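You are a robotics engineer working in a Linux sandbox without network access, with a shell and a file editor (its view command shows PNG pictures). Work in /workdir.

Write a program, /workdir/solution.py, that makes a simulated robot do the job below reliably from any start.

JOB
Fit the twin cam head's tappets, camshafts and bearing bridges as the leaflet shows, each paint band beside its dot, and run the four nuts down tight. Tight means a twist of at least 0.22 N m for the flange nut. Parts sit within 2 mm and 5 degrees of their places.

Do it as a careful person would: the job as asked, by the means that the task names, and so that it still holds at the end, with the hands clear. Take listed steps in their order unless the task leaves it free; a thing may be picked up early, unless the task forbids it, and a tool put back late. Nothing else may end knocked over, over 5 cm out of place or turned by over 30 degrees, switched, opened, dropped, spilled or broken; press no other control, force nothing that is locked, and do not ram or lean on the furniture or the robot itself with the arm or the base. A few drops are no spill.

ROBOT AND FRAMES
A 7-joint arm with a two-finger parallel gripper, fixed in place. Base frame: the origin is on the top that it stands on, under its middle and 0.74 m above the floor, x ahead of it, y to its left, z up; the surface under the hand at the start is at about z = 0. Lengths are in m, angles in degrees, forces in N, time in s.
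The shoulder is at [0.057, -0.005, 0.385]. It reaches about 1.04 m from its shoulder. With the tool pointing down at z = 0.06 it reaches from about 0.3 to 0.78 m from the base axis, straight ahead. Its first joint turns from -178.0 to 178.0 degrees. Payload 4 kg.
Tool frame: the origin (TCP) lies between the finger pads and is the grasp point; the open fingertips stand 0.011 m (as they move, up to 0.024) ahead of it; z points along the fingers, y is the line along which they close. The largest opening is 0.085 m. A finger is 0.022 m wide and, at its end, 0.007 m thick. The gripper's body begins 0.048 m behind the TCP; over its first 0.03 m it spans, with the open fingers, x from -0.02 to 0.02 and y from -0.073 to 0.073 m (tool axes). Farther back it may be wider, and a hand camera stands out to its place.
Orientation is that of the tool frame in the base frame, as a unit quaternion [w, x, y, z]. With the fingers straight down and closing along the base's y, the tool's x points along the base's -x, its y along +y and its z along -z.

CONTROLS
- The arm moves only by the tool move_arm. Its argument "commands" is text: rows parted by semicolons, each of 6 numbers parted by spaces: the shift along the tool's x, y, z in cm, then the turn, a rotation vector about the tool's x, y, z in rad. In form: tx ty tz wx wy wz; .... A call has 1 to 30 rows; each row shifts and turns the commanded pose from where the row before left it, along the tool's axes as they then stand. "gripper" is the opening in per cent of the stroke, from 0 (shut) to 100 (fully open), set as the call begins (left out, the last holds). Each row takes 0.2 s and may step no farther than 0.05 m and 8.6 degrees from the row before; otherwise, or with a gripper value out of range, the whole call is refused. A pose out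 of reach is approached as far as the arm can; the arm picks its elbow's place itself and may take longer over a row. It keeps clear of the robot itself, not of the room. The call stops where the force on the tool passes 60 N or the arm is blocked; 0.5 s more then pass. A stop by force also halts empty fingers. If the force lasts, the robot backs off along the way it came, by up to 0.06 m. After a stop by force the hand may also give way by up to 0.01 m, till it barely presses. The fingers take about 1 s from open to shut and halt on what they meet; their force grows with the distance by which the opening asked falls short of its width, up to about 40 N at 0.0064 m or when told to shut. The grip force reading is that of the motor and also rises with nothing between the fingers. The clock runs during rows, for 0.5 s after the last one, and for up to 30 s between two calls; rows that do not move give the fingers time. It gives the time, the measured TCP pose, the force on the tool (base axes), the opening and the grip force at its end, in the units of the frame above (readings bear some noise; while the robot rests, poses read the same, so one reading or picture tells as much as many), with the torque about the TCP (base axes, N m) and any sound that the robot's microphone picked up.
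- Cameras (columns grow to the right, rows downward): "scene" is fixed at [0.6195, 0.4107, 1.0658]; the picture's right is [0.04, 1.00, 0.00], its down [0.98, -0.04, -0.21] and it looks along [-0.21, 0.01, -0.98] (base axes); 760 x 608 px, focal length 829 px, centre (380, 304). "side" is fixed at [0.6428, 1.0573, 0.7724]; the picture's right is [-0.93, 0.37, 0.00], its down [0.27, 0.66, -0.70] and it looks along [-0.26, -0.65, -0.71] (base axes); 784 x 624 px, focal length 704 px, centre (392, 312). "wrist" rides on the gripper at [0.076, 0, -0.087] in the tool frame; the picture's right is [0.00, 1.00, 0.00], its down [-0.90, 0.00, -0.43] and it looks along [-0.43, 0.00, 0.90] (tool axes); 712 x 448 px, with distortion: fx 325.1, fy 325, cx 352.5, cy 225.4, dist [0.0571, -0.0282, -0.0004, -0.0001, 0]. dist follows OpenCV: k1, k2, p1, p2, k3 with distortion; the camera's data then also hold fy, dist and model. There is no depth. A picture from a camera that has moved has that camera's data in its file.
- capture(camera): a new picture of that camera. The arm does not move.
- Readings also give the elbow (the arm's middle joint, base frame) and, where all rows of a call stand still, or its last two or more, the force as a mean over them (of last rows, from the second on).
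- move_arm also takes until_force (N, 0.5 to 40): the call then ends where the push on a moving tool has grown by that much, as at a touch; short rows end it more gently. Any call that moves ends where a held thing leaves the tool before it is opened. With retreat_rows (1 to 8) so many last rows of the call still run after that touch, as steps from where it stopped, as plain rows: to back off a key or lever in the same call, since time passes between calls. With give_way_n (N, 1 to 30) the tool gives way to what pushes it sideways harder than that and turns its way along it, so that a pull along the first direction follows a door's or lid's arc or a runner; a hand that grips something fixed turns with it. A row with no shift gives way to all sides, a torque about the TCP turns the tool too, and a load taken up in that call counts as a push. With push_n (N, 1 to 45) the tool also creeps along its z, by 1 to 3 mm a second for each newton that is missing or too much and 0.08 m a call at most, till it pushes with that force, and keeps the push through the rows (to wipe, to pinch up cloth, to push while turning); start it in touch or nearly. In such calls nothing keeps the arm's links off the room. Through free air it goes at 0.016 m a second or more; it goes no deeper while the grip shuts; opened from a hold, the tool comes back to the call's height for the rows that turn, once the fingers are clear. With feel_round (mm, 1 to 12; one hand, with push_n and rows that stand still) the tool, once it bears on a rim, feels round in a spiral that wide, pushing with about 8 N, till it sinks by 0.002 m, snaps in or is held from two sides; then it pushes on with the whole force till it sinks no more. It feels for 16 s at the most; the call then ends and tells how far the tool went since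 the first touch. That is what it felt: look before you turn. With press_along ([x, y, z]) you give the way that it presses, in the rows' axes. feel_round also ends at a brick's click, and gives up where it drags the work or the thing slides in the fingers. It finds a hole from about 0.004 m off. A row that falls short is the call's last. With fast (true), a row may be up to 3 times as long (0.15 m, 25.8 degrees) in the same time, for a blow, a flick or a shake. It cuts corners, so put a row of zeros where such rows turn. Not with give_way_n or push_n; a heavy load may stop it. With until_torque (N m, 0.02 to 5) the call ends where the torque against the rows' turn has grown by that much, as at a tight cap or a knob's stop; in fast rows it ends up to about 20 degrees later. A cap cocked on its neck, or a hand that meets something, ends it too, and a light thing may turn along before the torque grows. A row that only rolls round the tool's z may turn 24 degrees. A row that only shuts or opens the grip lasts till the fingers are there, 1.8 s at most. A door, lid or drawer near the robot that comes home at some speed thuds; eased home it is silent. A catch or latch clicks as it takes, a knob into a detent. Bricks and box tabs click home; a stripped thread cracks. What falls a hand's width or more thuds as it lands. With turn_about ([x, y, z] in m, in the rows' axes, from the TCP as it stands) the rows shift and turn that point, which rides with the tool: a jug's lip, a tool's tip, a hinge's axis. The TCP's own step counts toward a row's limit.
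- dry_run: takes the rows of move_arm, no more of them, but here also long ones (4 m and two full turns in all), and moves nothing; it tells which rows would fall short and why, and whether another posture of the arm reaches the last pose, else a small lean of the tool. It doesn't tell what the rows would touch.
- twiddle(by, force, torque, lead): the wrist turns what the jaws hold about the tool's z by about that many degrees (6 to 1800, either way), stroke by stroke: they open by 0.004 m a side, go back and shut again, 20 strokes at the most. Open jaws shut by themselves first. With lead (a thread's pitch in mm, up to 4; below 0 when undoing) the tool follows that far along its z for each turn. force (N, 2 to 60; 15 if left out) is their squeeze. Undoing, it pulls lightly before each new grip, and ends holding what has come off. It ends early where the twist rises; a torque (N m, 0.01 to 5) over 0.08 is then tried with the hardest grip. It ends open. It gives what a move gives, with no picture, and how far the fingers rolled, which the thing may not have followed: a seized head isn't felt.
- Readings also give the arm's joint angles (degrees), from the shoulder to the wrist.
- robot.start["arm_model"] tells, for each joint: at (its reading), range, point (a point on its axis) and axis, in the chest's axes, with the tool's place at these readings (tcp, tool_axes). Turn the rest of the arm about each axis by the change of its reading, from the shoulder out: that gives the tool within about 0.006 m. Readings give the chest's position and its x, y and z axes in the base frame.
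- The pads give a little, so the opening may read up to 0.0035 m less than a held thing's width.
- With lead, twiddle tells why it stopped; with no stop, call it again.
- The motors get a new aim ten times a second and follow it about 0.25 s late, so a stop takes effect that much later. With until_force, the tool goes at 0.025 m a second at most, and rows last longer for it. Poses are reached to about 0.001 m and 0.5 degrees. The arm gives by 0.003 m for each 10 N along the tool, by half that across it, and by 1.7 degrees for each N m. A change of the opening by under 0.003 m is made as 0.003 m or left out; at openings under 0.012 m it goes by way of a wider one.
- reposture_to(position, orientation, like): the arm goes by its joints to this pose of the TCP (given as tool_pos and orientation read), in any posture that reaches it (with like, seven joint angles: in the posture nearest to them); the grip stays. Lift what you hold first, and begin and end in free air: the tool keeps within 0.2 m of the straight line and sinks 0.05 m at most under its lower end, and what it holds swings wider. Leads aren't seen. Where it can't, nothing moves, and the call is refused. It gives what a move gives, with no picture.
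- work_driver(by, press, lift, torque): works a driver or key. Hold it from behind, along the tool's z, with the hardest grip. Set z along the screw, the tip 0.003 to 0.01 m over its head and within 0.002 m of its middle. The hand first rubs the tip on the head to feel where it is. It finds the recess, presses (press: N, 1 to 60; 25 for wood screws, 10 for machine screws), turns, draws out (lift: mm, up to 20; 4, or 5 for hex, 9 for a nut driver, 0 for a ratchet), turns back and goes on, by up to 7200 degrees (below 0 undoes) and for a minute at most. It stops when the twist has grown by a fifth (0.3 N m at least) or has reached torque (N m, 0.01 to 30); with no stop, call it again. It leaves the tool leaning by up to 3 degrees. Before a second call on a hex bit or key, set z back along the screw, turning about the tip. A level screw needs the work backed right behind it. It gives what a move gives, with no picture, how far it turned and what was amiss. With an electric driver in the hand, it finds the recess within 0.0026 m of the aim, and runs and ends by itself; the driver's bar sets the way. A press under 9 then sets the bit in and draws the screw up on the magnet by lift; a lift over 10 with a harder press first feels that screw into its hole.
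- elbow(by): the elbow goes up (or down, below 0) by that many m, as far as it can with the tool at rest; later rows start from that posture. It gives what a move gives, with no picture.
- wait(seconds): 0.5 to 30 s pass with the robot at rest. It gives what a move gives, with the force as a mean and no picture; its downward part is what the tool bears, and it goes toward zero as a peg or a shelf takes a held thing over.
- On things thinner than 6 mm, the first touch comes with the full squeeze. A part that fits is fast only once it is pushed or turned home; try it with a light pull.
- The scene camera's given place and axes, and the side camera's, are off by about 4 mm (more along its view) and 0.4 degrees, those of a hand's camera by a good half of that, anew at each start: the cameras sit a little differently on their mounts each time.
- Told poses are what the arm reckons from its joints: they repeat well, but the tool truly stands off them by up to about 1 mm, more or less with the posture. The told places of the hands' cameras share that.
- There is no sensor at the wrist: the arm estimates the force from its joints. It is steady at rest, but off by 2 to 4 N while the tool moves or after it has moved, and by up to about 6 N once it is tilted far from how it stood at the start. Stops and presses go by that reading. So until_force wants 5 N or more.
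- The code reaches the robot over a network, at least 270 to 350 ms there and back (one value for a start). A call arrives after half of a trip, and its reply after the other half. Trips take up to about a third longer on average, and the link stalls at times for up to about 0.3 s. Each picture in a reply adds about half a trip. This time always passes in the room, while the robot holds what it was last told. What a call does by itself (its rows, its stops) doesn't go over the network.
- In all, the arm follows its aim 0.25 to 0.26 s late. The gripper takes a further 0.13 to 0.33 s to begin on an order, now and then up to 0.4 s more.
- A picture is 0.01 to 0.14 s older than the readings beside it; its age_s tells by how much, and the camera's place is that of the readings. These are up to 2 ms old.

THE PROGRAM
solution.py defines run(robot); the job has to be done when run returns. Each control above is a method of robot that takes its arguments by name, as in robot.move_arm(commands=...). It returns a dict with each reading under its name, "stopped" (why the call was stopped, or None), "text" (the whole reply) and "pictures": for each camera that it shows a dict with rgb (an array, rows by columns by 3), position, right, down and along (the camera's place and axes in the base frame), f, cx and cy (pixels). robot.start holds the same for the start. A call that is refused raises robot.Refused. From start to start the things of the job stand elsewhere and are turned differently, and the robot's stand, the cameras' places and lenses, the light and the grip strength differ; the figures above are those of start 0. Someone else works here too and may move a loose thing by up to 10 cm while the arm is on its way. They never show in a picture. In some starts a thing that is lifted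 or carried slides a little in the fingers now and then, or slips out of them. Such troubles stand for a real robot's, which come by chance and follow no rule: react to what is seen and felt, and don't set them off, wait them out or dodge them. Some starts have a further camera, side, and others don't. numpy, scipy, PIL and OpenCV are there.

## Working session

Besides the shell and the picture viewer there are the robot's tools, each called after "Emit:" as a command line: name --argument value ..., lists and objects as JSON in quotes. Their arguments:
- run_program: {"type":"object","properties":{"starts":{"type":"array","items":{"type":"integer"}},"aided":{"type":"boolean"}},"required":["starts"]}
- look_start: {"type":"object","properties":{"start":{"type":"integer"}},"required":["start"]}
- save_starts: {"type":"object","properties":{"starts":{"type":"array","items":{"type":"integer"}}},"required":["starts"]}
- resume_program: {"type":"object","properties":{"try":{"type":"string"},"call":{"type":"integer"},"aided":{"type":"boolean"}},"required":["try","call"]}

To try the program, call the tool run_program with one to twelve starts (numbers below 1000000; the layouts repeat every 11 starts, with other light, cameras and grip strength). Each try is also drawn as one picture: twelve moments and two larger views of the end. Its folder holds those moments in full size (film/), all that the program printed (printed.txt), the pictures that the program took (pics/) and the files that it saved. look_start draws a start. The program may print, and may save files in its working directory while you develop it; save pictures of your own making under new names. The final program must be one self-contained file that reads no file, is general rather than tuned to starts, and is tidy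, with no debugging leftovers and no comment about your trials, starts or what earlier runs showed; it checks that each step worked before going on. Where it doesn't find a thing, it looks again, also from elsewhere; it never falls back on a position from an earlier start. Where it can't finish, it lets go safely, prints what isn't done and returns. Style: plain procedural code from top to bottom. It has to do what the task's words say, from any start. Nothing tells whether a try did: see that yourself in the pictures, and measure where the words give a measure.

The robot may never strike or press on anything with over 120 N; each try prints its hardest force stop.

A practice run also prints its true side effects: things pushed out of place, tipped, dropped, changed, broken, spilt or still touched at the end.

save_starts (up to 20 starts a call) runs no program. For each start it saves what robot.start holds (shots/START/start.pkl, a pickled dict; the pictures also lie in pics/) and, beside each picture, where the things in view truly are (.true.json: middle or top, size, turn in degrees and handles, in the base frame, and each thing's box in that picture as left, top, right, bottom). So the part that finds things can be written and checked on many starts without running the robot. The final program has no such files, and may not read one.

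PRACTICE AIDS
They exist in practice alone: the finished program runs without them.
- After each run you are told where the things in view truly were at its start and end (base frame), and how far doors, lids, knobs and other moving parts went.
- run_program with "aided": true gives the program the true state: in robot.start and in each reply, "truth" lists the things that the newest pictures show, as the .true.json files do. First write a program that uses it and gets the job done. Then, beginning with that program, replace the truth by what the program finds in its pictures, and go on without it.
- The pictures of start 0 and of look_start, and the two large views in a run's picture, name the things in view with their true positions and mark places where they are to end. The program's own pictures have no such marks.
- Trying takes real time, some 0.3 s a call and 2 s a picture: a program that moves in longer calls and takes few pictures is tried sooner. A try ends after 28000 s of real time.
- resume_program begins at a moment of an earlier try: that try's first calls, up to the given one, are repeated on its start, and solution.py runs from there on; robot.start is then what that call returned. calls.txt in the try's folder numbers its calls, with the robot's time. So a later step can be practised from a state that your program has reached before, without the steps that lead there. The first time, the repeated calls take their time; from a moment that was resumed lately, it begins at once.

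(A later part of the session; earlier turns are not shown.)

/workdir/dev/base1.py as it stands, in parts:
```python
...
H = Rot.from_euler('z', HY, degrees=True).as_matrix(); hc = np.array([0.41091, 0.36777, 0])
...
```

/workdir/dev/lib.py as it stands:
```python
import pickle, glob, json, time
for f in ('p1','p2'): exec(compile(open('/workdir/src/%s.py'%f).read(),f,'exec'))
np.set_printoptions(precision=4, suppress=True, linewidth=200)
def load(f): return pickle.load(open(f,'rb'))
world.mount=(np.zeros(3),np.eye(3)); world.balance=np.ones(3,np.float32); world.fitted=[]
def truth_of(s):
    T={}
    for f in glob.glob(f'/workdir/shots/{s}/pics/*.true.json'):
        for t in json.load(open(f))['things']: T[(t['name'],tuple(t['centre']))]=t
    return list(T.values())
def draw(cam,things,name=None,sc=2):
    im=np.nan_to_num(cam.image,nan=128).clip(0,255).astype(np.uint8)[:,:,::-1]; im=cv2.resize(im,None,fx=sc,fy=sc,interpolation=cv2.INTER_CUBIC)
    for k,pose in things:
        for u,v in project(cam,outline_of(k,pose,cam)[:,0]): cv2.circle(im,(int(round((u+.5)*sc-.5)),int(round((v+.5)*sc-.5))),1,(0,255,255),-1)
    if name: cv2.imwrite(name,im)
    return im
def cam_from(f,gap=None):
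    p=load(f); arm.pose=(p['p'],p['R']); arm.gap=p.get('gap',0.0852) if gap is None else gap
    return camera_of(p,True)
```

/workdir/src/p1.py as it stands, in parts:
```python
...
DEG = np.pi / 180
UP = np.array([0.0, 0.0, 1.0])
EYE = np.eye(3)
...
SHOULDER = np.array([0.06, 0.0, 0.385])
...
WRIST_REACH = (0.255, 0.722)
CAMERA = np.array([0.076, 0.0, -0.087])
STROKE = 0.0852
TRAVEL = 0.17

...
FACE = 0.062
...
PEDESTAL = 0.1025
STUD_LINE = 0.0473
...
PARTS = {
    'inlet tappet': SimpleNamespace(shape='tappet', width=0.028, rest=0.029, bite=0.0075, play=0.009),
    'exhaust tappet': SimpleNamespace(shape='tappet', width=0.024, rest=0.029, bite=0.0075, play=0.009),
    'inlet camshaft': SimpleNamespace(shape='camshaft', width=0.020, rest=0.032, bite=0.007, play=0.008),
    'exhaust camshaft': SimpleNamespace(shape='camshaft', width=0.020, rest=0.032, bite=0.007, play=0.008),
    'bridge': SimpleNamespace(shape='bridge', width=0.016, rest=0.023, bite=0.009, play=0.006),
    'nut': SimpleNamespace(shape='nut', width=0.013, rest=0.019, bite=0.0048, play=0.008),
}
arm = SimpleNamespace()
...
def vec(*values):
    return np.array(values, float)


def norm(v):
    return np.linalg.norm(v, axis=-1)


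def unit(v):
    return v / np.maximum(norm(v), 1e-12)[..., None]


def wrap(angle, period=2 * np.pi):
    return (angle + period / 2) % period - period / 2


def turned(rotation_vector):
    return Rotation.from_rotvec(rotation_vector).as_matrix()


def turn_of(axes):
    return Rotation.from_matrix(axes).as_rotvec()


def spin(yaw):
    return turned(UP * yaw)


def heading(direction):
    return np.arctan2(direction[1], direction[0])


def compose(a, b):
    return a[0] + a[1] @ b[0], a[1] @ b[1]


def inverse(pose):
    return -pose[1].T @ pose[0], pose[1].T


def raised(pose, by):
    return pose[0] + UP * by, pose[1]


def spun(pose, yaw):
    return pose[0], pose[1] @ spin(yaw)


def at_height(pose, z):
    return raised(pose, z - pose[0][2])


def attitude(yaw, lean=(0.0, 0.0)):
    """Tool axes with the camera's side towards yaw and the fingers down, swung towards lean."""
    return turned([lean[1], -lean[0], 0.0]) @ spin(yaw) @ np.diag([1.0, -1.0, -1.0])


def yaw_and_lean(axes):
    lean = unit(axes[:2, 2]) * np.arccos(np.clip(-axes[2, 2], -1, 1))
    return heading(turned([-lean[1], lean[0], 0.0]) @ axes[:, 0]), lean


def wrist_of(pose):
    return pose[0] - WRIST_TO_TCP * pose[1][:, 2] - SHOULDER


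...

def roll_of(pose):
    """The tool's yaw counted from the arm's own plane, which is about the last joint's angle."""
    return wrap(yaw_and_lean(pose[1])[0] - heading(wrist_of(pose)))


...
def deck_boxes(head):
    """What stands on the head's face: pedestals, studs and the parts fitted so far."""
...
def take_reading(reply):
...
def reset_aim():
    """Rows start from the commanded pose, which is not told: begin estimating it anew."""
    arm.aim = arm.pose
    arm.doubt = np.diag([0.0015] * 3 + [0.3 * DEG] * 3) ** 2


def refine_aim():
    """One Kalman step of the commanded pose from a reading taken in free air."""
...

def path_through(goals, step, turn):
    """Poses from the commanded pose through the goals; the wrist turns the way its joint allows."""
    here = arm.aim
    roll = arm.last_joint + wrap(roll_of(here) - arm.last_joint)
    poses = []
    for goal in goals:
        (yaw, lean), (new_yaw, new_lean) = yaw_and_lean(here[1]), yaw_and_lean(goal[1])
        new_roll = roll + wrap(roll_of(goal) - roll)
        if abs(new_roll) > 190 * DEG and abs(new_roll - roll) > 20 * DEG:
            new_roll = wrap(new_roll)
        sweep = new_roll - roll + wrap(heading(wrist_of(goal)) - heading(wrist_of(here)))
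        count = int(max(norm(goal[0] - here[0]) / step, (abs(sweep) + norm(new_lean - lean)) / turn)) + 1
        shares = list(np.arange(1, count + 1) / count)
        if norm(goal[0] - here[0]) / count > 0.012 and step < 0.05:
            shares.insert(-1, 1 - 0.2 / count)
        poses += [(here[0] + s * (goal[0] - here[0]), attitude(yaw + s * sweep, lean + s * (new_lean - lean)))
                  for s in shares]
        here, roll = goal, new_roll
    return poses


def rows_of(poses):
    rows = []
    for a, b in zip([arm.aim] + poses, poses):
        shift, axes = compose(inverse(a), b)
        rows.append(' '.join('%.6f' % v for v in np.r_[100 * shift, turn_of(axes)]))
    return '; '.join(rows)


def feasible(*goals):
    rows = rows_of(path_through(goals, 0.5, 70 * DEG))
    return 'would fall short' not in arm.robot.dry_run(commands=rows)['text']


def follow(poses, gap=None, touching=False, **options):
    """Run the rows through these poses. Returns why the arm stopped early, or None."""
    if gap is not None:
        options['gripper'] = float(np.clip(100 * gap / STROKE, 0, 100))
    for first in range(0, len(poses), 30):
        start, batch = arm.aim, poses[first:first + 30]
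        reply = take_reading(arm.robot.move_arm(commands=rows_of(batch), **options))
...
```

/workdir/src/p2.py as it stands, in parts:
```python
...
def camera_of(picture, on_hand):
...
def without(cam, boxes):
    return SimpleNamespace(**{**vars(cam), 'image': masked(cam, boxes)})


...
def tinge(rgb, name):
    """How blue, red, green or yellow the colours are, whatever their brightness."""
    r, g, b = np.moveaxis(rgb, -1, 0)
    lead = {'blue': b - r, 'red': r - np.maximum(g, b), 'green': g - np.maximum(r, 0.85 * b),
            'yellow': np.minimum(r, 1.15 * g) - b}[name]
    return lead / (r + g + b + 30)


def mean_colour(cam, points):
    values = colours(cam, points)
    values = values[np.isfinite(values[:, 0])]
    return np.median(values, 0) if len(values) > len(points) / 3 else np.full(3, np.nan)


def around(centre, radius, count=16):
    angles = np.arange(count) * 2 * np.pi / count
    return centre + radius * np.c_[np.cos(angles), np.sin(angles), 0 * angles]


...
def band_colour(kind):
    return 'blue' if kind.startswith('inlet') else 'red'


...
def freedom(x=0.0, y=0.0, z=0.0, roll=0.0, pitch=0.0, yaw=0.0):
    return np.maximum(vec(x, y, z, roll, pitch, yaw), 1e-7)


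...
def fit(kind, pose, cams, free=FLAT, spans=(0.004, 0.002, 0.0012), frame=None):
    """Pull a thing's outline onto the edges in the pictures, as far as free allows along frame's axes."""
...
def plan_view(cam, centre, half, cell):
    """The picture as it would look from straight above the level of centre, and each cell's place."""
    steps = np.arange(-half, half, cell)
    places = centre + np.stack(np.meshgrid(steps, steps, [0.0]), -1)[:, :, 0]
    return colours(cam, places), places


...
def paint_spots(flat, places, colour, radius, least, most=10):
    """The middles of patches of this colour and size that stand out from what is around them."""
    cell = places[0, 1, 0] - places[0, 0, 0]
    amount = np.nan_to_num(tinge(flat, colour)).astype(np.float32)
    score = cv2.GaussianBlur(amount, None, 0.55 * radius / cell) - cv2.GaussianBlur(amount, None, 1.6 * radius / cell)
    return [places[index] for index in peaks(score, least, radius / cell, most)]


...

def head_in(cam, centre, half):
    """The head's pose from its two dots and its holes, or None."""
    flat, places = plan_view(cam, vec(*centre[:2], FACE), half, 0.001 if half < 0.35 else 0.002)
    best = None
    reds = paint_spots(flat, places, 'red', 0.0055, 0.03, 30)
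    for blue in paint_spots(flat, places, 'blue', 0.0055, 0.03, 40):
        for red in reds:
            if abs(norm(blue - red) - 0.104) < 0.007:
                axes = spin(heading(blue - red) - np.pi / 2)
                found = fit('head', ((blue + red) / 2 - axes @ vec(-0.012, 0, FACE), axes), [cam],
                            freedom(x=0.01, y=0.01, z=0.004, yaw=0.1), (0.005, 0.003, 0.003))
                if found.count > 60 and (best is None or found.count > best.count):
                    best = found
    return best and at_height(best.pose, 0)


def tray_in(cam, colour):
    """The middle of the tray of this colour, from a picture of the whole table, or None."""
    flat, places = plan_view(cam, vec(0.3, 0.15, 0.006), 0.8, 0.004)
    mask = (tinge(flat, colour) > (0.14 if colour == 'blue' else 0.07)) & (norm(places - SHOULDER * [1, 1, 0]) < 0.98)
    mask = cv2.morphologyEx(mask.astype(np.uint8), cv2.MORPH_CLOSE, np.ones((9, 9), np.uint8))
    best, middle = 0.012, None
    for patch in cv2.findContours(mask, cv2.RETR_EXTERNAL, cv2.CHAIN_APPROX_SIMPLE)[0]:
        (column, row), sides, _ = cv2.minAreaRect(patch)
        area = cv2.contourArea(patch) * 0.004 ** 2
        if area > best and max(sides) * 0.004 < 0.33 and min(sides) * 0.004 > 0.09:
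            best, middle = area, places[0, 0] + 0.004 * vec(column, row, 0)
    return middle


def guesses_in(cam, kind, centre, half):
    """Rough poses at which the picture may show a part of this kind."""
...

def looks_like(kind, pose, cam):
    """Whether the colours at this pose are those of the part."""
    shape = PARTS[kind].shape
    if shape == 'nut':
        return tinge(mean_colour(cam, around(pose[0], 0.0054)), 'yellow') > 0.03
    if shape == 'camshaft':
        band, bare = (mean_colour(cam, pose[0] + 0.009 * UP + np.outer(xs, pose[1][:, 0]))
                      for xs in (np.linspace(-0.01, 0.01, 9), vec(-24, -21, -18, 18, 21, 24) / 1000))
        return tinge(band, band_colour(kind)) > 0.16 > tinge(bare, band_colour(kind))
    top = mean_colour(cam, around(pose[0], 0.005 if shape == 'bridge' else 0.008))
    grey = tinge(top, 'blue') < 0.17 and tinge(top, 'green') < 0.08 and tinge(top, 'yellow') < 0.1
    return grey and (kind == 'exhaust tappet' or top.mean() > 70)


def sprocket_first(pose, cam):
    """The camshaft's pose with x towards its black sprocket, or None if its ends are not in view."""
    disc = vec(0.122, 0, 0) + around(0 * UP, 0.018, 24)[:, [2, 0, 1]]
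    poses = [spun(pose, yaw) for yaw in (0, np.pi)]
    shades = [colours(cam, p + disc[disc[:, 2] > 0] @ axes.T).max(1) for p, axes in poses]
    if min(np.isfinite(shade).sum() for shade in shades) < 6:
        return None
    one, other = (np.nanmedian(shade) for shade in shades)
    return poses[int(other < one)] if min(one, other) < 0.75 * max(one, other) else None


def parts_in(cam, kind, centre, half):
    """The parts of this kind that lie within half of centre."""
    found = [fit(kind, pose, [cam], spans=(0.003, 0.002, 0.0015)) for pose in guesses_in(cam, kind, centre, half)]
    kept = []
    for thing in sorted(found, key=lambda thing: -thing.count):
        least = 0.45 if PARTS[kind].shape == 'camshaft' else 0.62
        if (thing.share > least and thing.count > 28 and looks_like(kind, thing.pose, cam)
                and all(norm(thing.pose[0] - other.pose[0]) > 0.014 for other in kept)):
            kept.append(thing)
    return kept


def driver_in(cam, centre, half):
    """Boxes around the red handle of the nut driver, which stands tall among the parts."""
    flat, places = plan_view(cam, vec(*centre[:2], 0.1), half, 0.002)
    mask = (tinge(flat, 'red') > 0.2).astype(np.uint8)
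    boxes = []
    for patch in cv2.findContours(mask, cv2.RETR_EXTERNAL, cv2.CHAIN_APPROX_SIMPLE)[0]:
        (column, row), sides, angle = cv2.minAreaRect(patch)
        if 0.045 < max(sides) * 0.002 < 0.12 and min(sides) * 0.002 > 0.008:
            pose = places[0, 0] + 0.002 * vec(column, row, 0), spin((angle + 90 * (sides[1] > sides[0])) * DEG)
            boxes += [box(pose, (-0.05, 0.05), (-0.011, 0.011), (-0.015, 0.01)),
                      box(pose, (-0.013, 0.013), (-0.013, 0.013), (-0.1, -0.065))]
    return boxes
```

View /workdir/w/a.png

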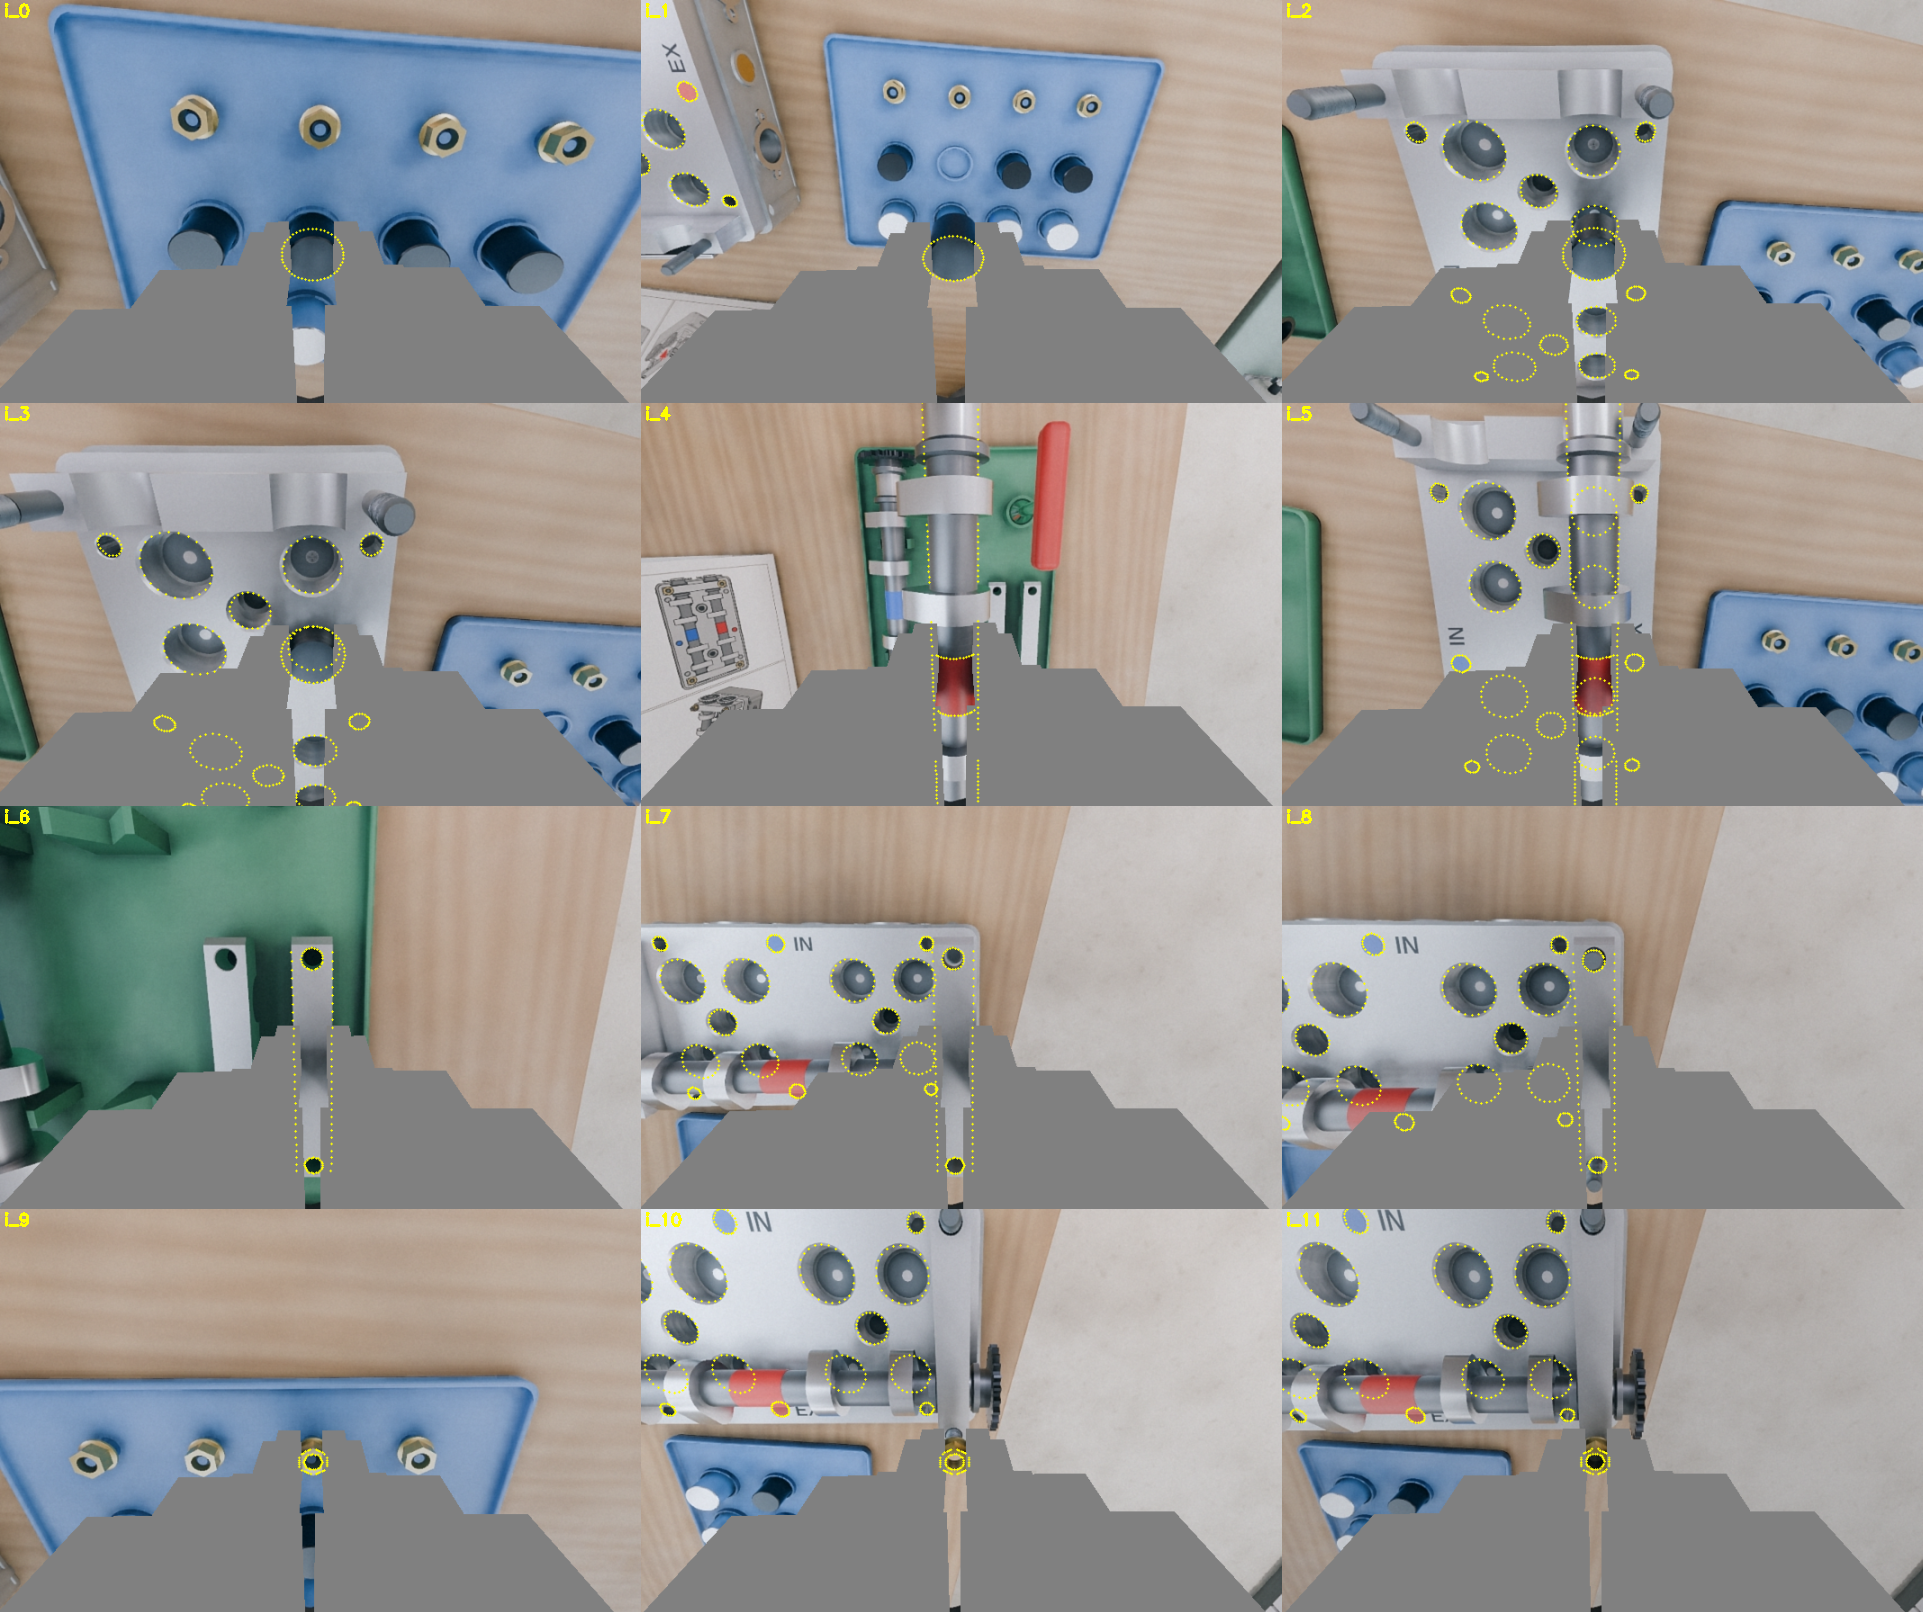

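```bash
cd /workdir && python3 - <<'E'
s=open('src/p1.py').read()
a=s.index('def attitude('); b=s.index('def wrist_of(')
s=s[:a]+'''def attitude(yaw, lean=(0.0, 0.0)):
    """Tool axes with the camera's side towards yaw and the fingers down, swung that way and to its left by lean."""
    return spin(yaw) @ turned([lean[1], -lean[0], 0.0]) @ np.diag([1.0, -1.0, -1.0])


def yaw_and_lean(axes):
    lean = unit(axes[:2, 2]) * np.arccos(np.clip(-axes[2, 2], -1, 1))
    yaw = heading(turned([-lean[1], lean[0], 0.0]) @ axes[:, 0])
    return yaw, lean @ spin(yaw)[:2, :2]


'''+s[b:]
s=s.replace('''def roll_of(pose):''','''def drawn_in(pose):
    """The pose shifted towards the base as far as it takes to bring it within reach."""
    wrist = wrist_of(pose)
    excess = norm(wrist[:2]) - np.sqrt((WRIST_REACH[1] + 0.008) ** 2 - wrist[2] ** 2)
    return pose[0] - max(excess, 0) * unit(wrist * [1, 1, 0]), pose[1]


def roll_of(pose):''')
a=s.index('def path_through(')
s=s[:a]+'''def path_through(goals, step, turn):
    """Poses from the commanded pose through the goals; the wrist turns the way its joint allows."""
    here = arm.aim
    roll = arm.last_joint + wrap(roll_of(here) - arm.last_joint)
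    poses = []
    for goal in goals:
        (yaw, lean), (_, new_lean) = yaw_and_lean(here[1]), yaw_and_lean(goal[1])
        new_roll = roll + wrap(roll_of(goal) - roll)
        if abs(new_roll) > 185 * DEG and abs(new_roll) > abs(roll) + 5 * DEG:
            new_roll = wrap(new_roll)
        sweep = new_roll - roll + wrap(heading(wrist_of(goal)) - heading(wrist_of(here)))
        count = int(max(norm(goal[0] - here[0]) / step, np.hypot(sweep, norm(new_lean - lean)) / turn)) + 1
        shares = list(np.arange(1, count + 1) / count)
        if 0.012 < norm(goal[0] - here[0]) / count < 0.05:
            shares.insert(-1, 1 - 0.2 / count)
        poses += [drawn_in((here[0] + s * (goal[0] - here[0]), attitude(yaw + s * sweep, lean + s * (new_lean - lean))))
                  for s in shares]
        here, roll = goal, new_roll
    return poses


def rows_of(poses):
    rows = []
    for a, b in zip([arm.aim] + poses, poses):
        shift, axes = compose(inverse(a), b)
        rows.append(' '.join('%.6f' % v for v in np.r_[100 * shift, turn_of(axes)]))
    return '; '.join(rows)


def feasible(*goals):
    rows = rows_of(path_through(goals, 0.5, 70 * DEG))
    return 'would fall short' not in arm.robot.dry_run(commands=rows)['text']


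def follow(poses, gap=None, touching=False, **options):
    """Run the rows through these poses. Returns why the arm stopped early, or None."""
    if gap is not None:
        options['gripper'] = float(np.clip(100 * gap / STROKE, 0, 100))
    for first in range(0, len(poses), 30):
        start, batch = arm.aim, poses[first:first + 30]
        reply = take_reading(arm.robot.move_arm(commands=rows_of(batch), **options))
        options.pop('gripper', None)
        arm.aim = batch[-1]
        way = arm.aim[0] - start[0]
        drift = np.eye(6)
        drift[:3, 3:] = np.cross(way, EYE)
        arm.doubt = drift @ arm.doubt @ drift.T
        if 'until_force' in options and reply['stopped'] and 'as was asked' in reply['stopped']:
            line = unit(way)
            arm.aim = start[0] + line * ((arm.pose[0] - start[0]) @ line), arm.aim[1]
            arm.doubt[:3, :3] += np.outer(line, line) * 0.0015 ** 2 + EYE * 0.0003 ** 2
            return reply['stopped']
        if reply['stopped'] or 'out of reach' in reply['text']:
            reset_aim()
            return reply['stopped'] or 'out of reach'
        if 'push_n' in options:
            reset_aim()
        elif not touching:
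            refine_aim()
    return None


def move(*goals, step=0.04, **options):
    return follow(path_through(goals, step, 8 * DEG), **options)


def lower_to(goal, force=7):
    """Go to the goal slowly, up to the first touch. Returns the height that is left."""
    move(goal, step=0.004, touching=True, until_force=force)
    return arm.pose[0][2] - goal[0][2]


def set_jaws(gap):
    follow([arm.aim], gap=gap, touching=True)


def roll_by(angle, lift, **options):
    """Shift up or down by lift, then turn about the tool's own axis, anticlockwise as seen from above."""
    start, count = raised(arm.aim, lift), int(abs(angle) / (15 * DEG)) + 1
    return follow([spun(start, -angle * k / count) for k in range(count + 1)], touching=True, **options)


def aloft(pose):
    """The pose lifted clear of everything on the table."""
    return at_height(pose, max(pose[0][2], TRAVEL))


def travel(goal, **options):
    """Straight up and across above everything, to the goal. Tells whether the hand got there."""
    for _ in range(3):
        rise = [aloft(arm.aim)] if arm.aim[0][2] < TRAVEL - 0.005 else []
        if not move(*rise, goal, **options) and norm(arm.pose[0] - goal[0]) < 0.01:
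            return True
    return False
'''
s=s.replace("bite=0.0075","bite=0.0065").replace("bite=0.009, play=0.006","bite=0.008, play=0.006").replace("bite=0.0048","bite=0.0045")
s=s.replace("STROKE = 0.0852\n","SIGHT = np.array([-0.26, 0.0, 0.966])\nSTROKE = 0.0852\nLAST_JOINT = 168 * DEG\n")
open('src/p1.py','w').write(s)

s=open('src/p2.py').read()
s=s.replace("lead = {'blue': b - r, 'red'","lead = {'blue': np.minimum(b - r, 2.5 * (b - g)), 'red'")
a=s.index('def head_in('); b=s.index('def tray_in(')
s=s[:a]+'''def head_in(cam, centre, half):
    """The head's pose from its two dots and its holes, or None."""
    flat, places = plan_view(cam, vec(*centre[:2], FACE), half, 0.001 if half < 0.35 else 0.002)
    best = None
    reds = paint_spots(flat, places, 'red', 0.0055, 0.03, 30)
    for blue in paint_spots(flat, places, 'blue', 0.0055, 0.03, 40):
        for red in reds:
            if abs(norm(blue - red) - 0.104) < 0.008:
                axes = spin(heading(blue - red) - np.pi / 2)
                pose = (blue + red) / 2 - axes @ vec(-0.012, 0, FACE), axes
                found = fit('head', pose, [without(cam, deck_boxes(pose))],
                            freedom(x=0.01, y=0.01, z=0.008, yaw=0.1), (0.005, 0.004, 0.003, 0.002))
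                if found.count > 50 and found.match > 0.4 and (best is None or found.count > best.count):
                    best = found
    return best and at_height(best.pose, 0)


'''+s[b:]
a=s.index('def looks_like('); b=s.index('def sprocket_first(')
s=s[:a]+'''def looks_like(kind, pose, cam):
    """Whether the colours at this pose are those of the part."""
    shape = PARTS[kind].shape
    if shape == 'nut':
        return tinge(mean_colour(cam, around(pose[0], 0.0056)), 'yellow') > 0.02
    if shape == 'camshaft':
        band, bare = (mean_colour(cam, pose[0] + 0.009 * UP + np.outer(xs, pose[1][:, 0]))
                      for xs in (np.linspace(-0.01, 0.01, 9), vec(-24, -21, -18, 18, 21, 24) / 1000))
        return tinge(band, band_colour(kind)) > 0.12 > tinge(bare, band_colour(kind))
    top = mean_colour(cam, around(pose[0], 0.005 if shape == 'bridge' else 0.008))
    grey = tinge(top, 'blue') < 0.17 and tinge(top, 'green') < 0.08 and tinge(top, 'yellow') < 0.1
    return grey and (kind == 'exhaust tappet' or top.mean() > 70)


def convincing(thing, cam):
    least = 0.42 if PARTS[thing.kind].shape == 'camshaft' else 0.52
    return thing.count > 24 and thing.share > 0.65 and thing.match > least and looks_like(thing.kind, thing.pose, cam)


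'''+s[b:]
a=s.index('def parts_in('); b=s.index('def driver_in(')
s=s[:a]+'''def parts_in(cam, kind, centre, half):
    """The parts of this kind that lie within half of centre, at its height."""
    found = [fit(kind, pose, [cam], spans=(0.005, 0.003, 0.002, 0.0015))
             for pose in guesses_in(cam, kind, centre, half)]
    kept = []
    for thing in sorted(found, key=lambda thing: -thing.match):
        if convincing(thing, cam) and all(norm(thing.pose[0] - other.pose[0]) > 0.014 for other in kept):
            if PARTS[kind].shape == 'camshaft':
                thing.pose = sprocket_first(thing.pose, cam)
            if thing.pose:
                kept.append(thing)
    return kept


'''+s[b:]
open('src/p2.py','w').write(s)
E
cat > w/t12.py <<'E'
exec(open('/workdir/dev/lib.py').read())
import warnings; warnings.simplefilter('ignore')
for s in range(20):
    d=load(f'shots/{s}/start.pkl');take_reading(d);T=truth_of(s);h=[t for t in T if t['name']=='twin cam head'][0]
    bl=np.mean([t['centre'] for t in T if t['name']=='exhaust tappet'],0);gr=np.mean([t['centre'] for t in T if t['name']=='exhaust camshaft'],0)
    out='%2d'%s
    t0=time.time();cam=camera_of(d['pictures']['scene'],False);H=head_in(cam,vec(.3,.2,0),.65)
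    out+=' head %s %.0f m %.2f'%(((H[0]-h['centre'])[:2]*1000).round(),wrap(heading(H[1][:,0])-h['yaw']*DEG)/DEG,fit('head',H,[without(cam,deck_boxes(H))],freedom(.01,.01,.008,yaw=.1)).match) if H else ' NOHEAD'
    for c,ref in (('blue',bl),('green',gr)):
        m=tray_in(cam,c);out+=' %s %s'%(c,None if m is None else ((m-ref)[:2]*1000).round())
    out+=' %.1fs'%(time.time()-t0)
    if s<11:
        Hh=(vec(*h['centre'][:2],0),spin(h['yaw']*DEG))
        out+=' stud r %s'%max(round(norm((compose(Hh,(vec(x,y,0),EYE))[0]-SHOULDER)[:2]),3) for x in(-PEDESTAL,PEDESTAL) for y in (-STUD_LINE,STUD_LINE))+' h %s b %s g %s'%(h['centre'][:2],bl[:2].round(2),gr[:2].round(2))
    p=d['pictures']['wrist'];c=camera_of(p,True);rel=compose(inverse(arm.pose),c.told)
    print(out, (rel[0]*1000).round(1),(turn_of(rel[1])/DEG).round(1))
print(p['position'],p['right'],d['text'][:600])
E
python3 w/t12.py
```

```text
 0 head [11.  1.] -1 m 0.74 blue [ 7. -2.] green [14.  3.] 0.8s stud r 0.619 h [0.41, 0.368] b [0.38 0.12] g [0.36 0.68] [ 75.8  -0.2 -85.8] [-20.  -20.1  88.4]
 1 head [ 5. -5.] 1 m 0.74 blue [ 6. -7.] green [ 6. -5.] 0.6s stud r 0.622 h [0.387, 0.413] b [0.37 0.09] g [0.37 0.67] [ 75.6  -0.5 -86.3] [-19.9 -20.   88.2]
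 2 head [-0.  3.] -0 m 0.66 blue [-2.  0.] green [-2.  8.] 0.4s stud r 0.519 h [0.343, 0.312] b [0.65 0.32] g [0.04 0.32] [ 74.9  -0.2 -85.6] [-20.  -20.1  88.4]
 3 head [5. 1.] 0 m 0.66 blue [ 5. -2.] green [6. 1.] 1.1s stud r 0.557 h [0.36, 0.333] b [0.36 0.02] g [0.37 0.63] [ 74.8  -0.5 -85.7] [-19.9 -20.1  88.3]
 4 head [-1.  2.] 0 m 0.63 blue [-2.  1.] green [-14.   3.] 0.3s stud r 0.542 h [0.338, 0.327] b [0.63 0.33] g [0.01 0.34] [ 76.    0.6 -85.8] [-20.  -19.9  88.4]
 5 head [-0. -7.] 0 m 0.79 blue [-36. -32.] green [ 5. -9.] 0.8s stud r 0.507 h [0.363, 0.289] b [0.37 0.01] g [0.37 0.65] [ 75.1   0.4 -85.8] [-20.  -20.   88.3]
 6 head [-10.   1.] -1 m 0.63 blue [-14.  -4.] green [-20.   5.] 0.7s stud r 0.586 h [0.353, 0.415] b [0.66 0.38] g [0.04 0.38] [ 75.1  -0.3 -85.7] [-20.  -20.   88.4]
 7 head [-3.  3.] -0 m 0.66 blue [-3.  2.] green [-13.   8.] 0.5s stud r 0.489 h [0.259, 0.321] b [0.61 0.32] g [-0.03  0.33] [ 75.3   0.9 -85.9] [-19.9 -20.   88.3]
 8 head [-1.  8.] 0 m 0.64 blue [-2.  7.] green [-0. 13.] 0.5s stud r 0.487 h [0.244, 0.327] b [0.61 0.33] g [-0.01  0.3 ] [ 75.6   0.7 -86.3] [-20.  -19.9  88.4]
 9 head [-0.  2.] -0 m 0.66 blue [-1.  4.] green [-2.  6.] 0.5s stud r 0.523 h [0.476, 0.002] b [ 0.68 -0.22] g [0.23 0.22] [ 75.4   0.7 -86.1] [-20.  -20.   88.4]
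10 head [0. 2.] -0 m 0.11 blue [6. 9.] green [18. 19.] 0.6s stud r 0.576 h [0.321, 0.405] b [0.64 0.37] g [0.02 0.38] [ 76.    0.7 -85.8] [-19.9 -20.1  88.4]
11 head [ 6. -5.] -0 m 0.08 blue [-3.  3.] green [ 3. 35.] 0.8s [ 75.7  -0.6 -86. ] [-20.  -20.   88.4]
12 head [ 3. -7.] -0 m 0.66 blue [-1. -4.] green [ 6. -2.] 0.8s [ 76.1   0.2 -86.3] [-19.9 -20.   88.3]
13 head [-8.  1.] -1 m 0.07 blue [-14.  -7.] green [-27.  10.] 0.8s [ 76.    0.6 -85.8] [-20.  -20.1  88.3]
14 head [-1.  3.] -0 m 0.39 blue [ 2. -0.] green [44. -1.] 0.7s [ 76.3   0.6 -85.4] [-19.9 -19.9  88.5]
15 head [-3. -3.] 0 m 0.52 blue [-4. -3.] green [-12.  -2.] 0.6s [ 75.2  -0.3 -85.8] [-20.  -20.1  88.4]
16 head [ -7. -12.] 0 m 0.78 blue [ -9. -13.] green [ -3. -14.] 0.7s [ 75.5  -0.4 -86. ] [-19.9 -20.   88.5]
17 head [ 4. -7.] -0 m 0.70 blue [ 2. -8.] green [ 4. -6.] 0.5s [ 75.9  -0.7 -85.8] [-20.  -20.   88.3]
18 head [1. 1.] -0 m 0.48 blue [1. 2.] green [7. 7.] 0.6s [ 75.5   0.5 -85.9] [-20.  -20.1  88.5]
19 head [ 7. -6.] 1 m 0.58 blue [ 8. -5.] green [9. 3.] 0.6s [ 75.7  -0.4 -86. ] [-19.9 -20.   88.2]
[0.3594 0.2345 0.3814] [-0.0026  1.     -0.0019] clock: 0.0
tool_pos: [0.4351, 0.2349, 0.2954]
orientation: [0.0, 0.0, 1.0, 0.0]
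wrist_force: [0.0, 0.0, 0.0]
torque: [0.0, 0.0, 0.0]
finger_gap: 0.0853
gripper_force: 0.0
joint angles: [14.6, 26.9, -25.2, 96.1, 12.9, 60.0, 136.1]
elbow: [0.2431, 0.0419, 0.761]
chest position: [-0.0, -0.0001, 0.3846]
chest axes: [[1.0, 0.0004, 0.0], [-0.0004, 1.0, 0.0], [0.0, 0.0, 1.0]]
```

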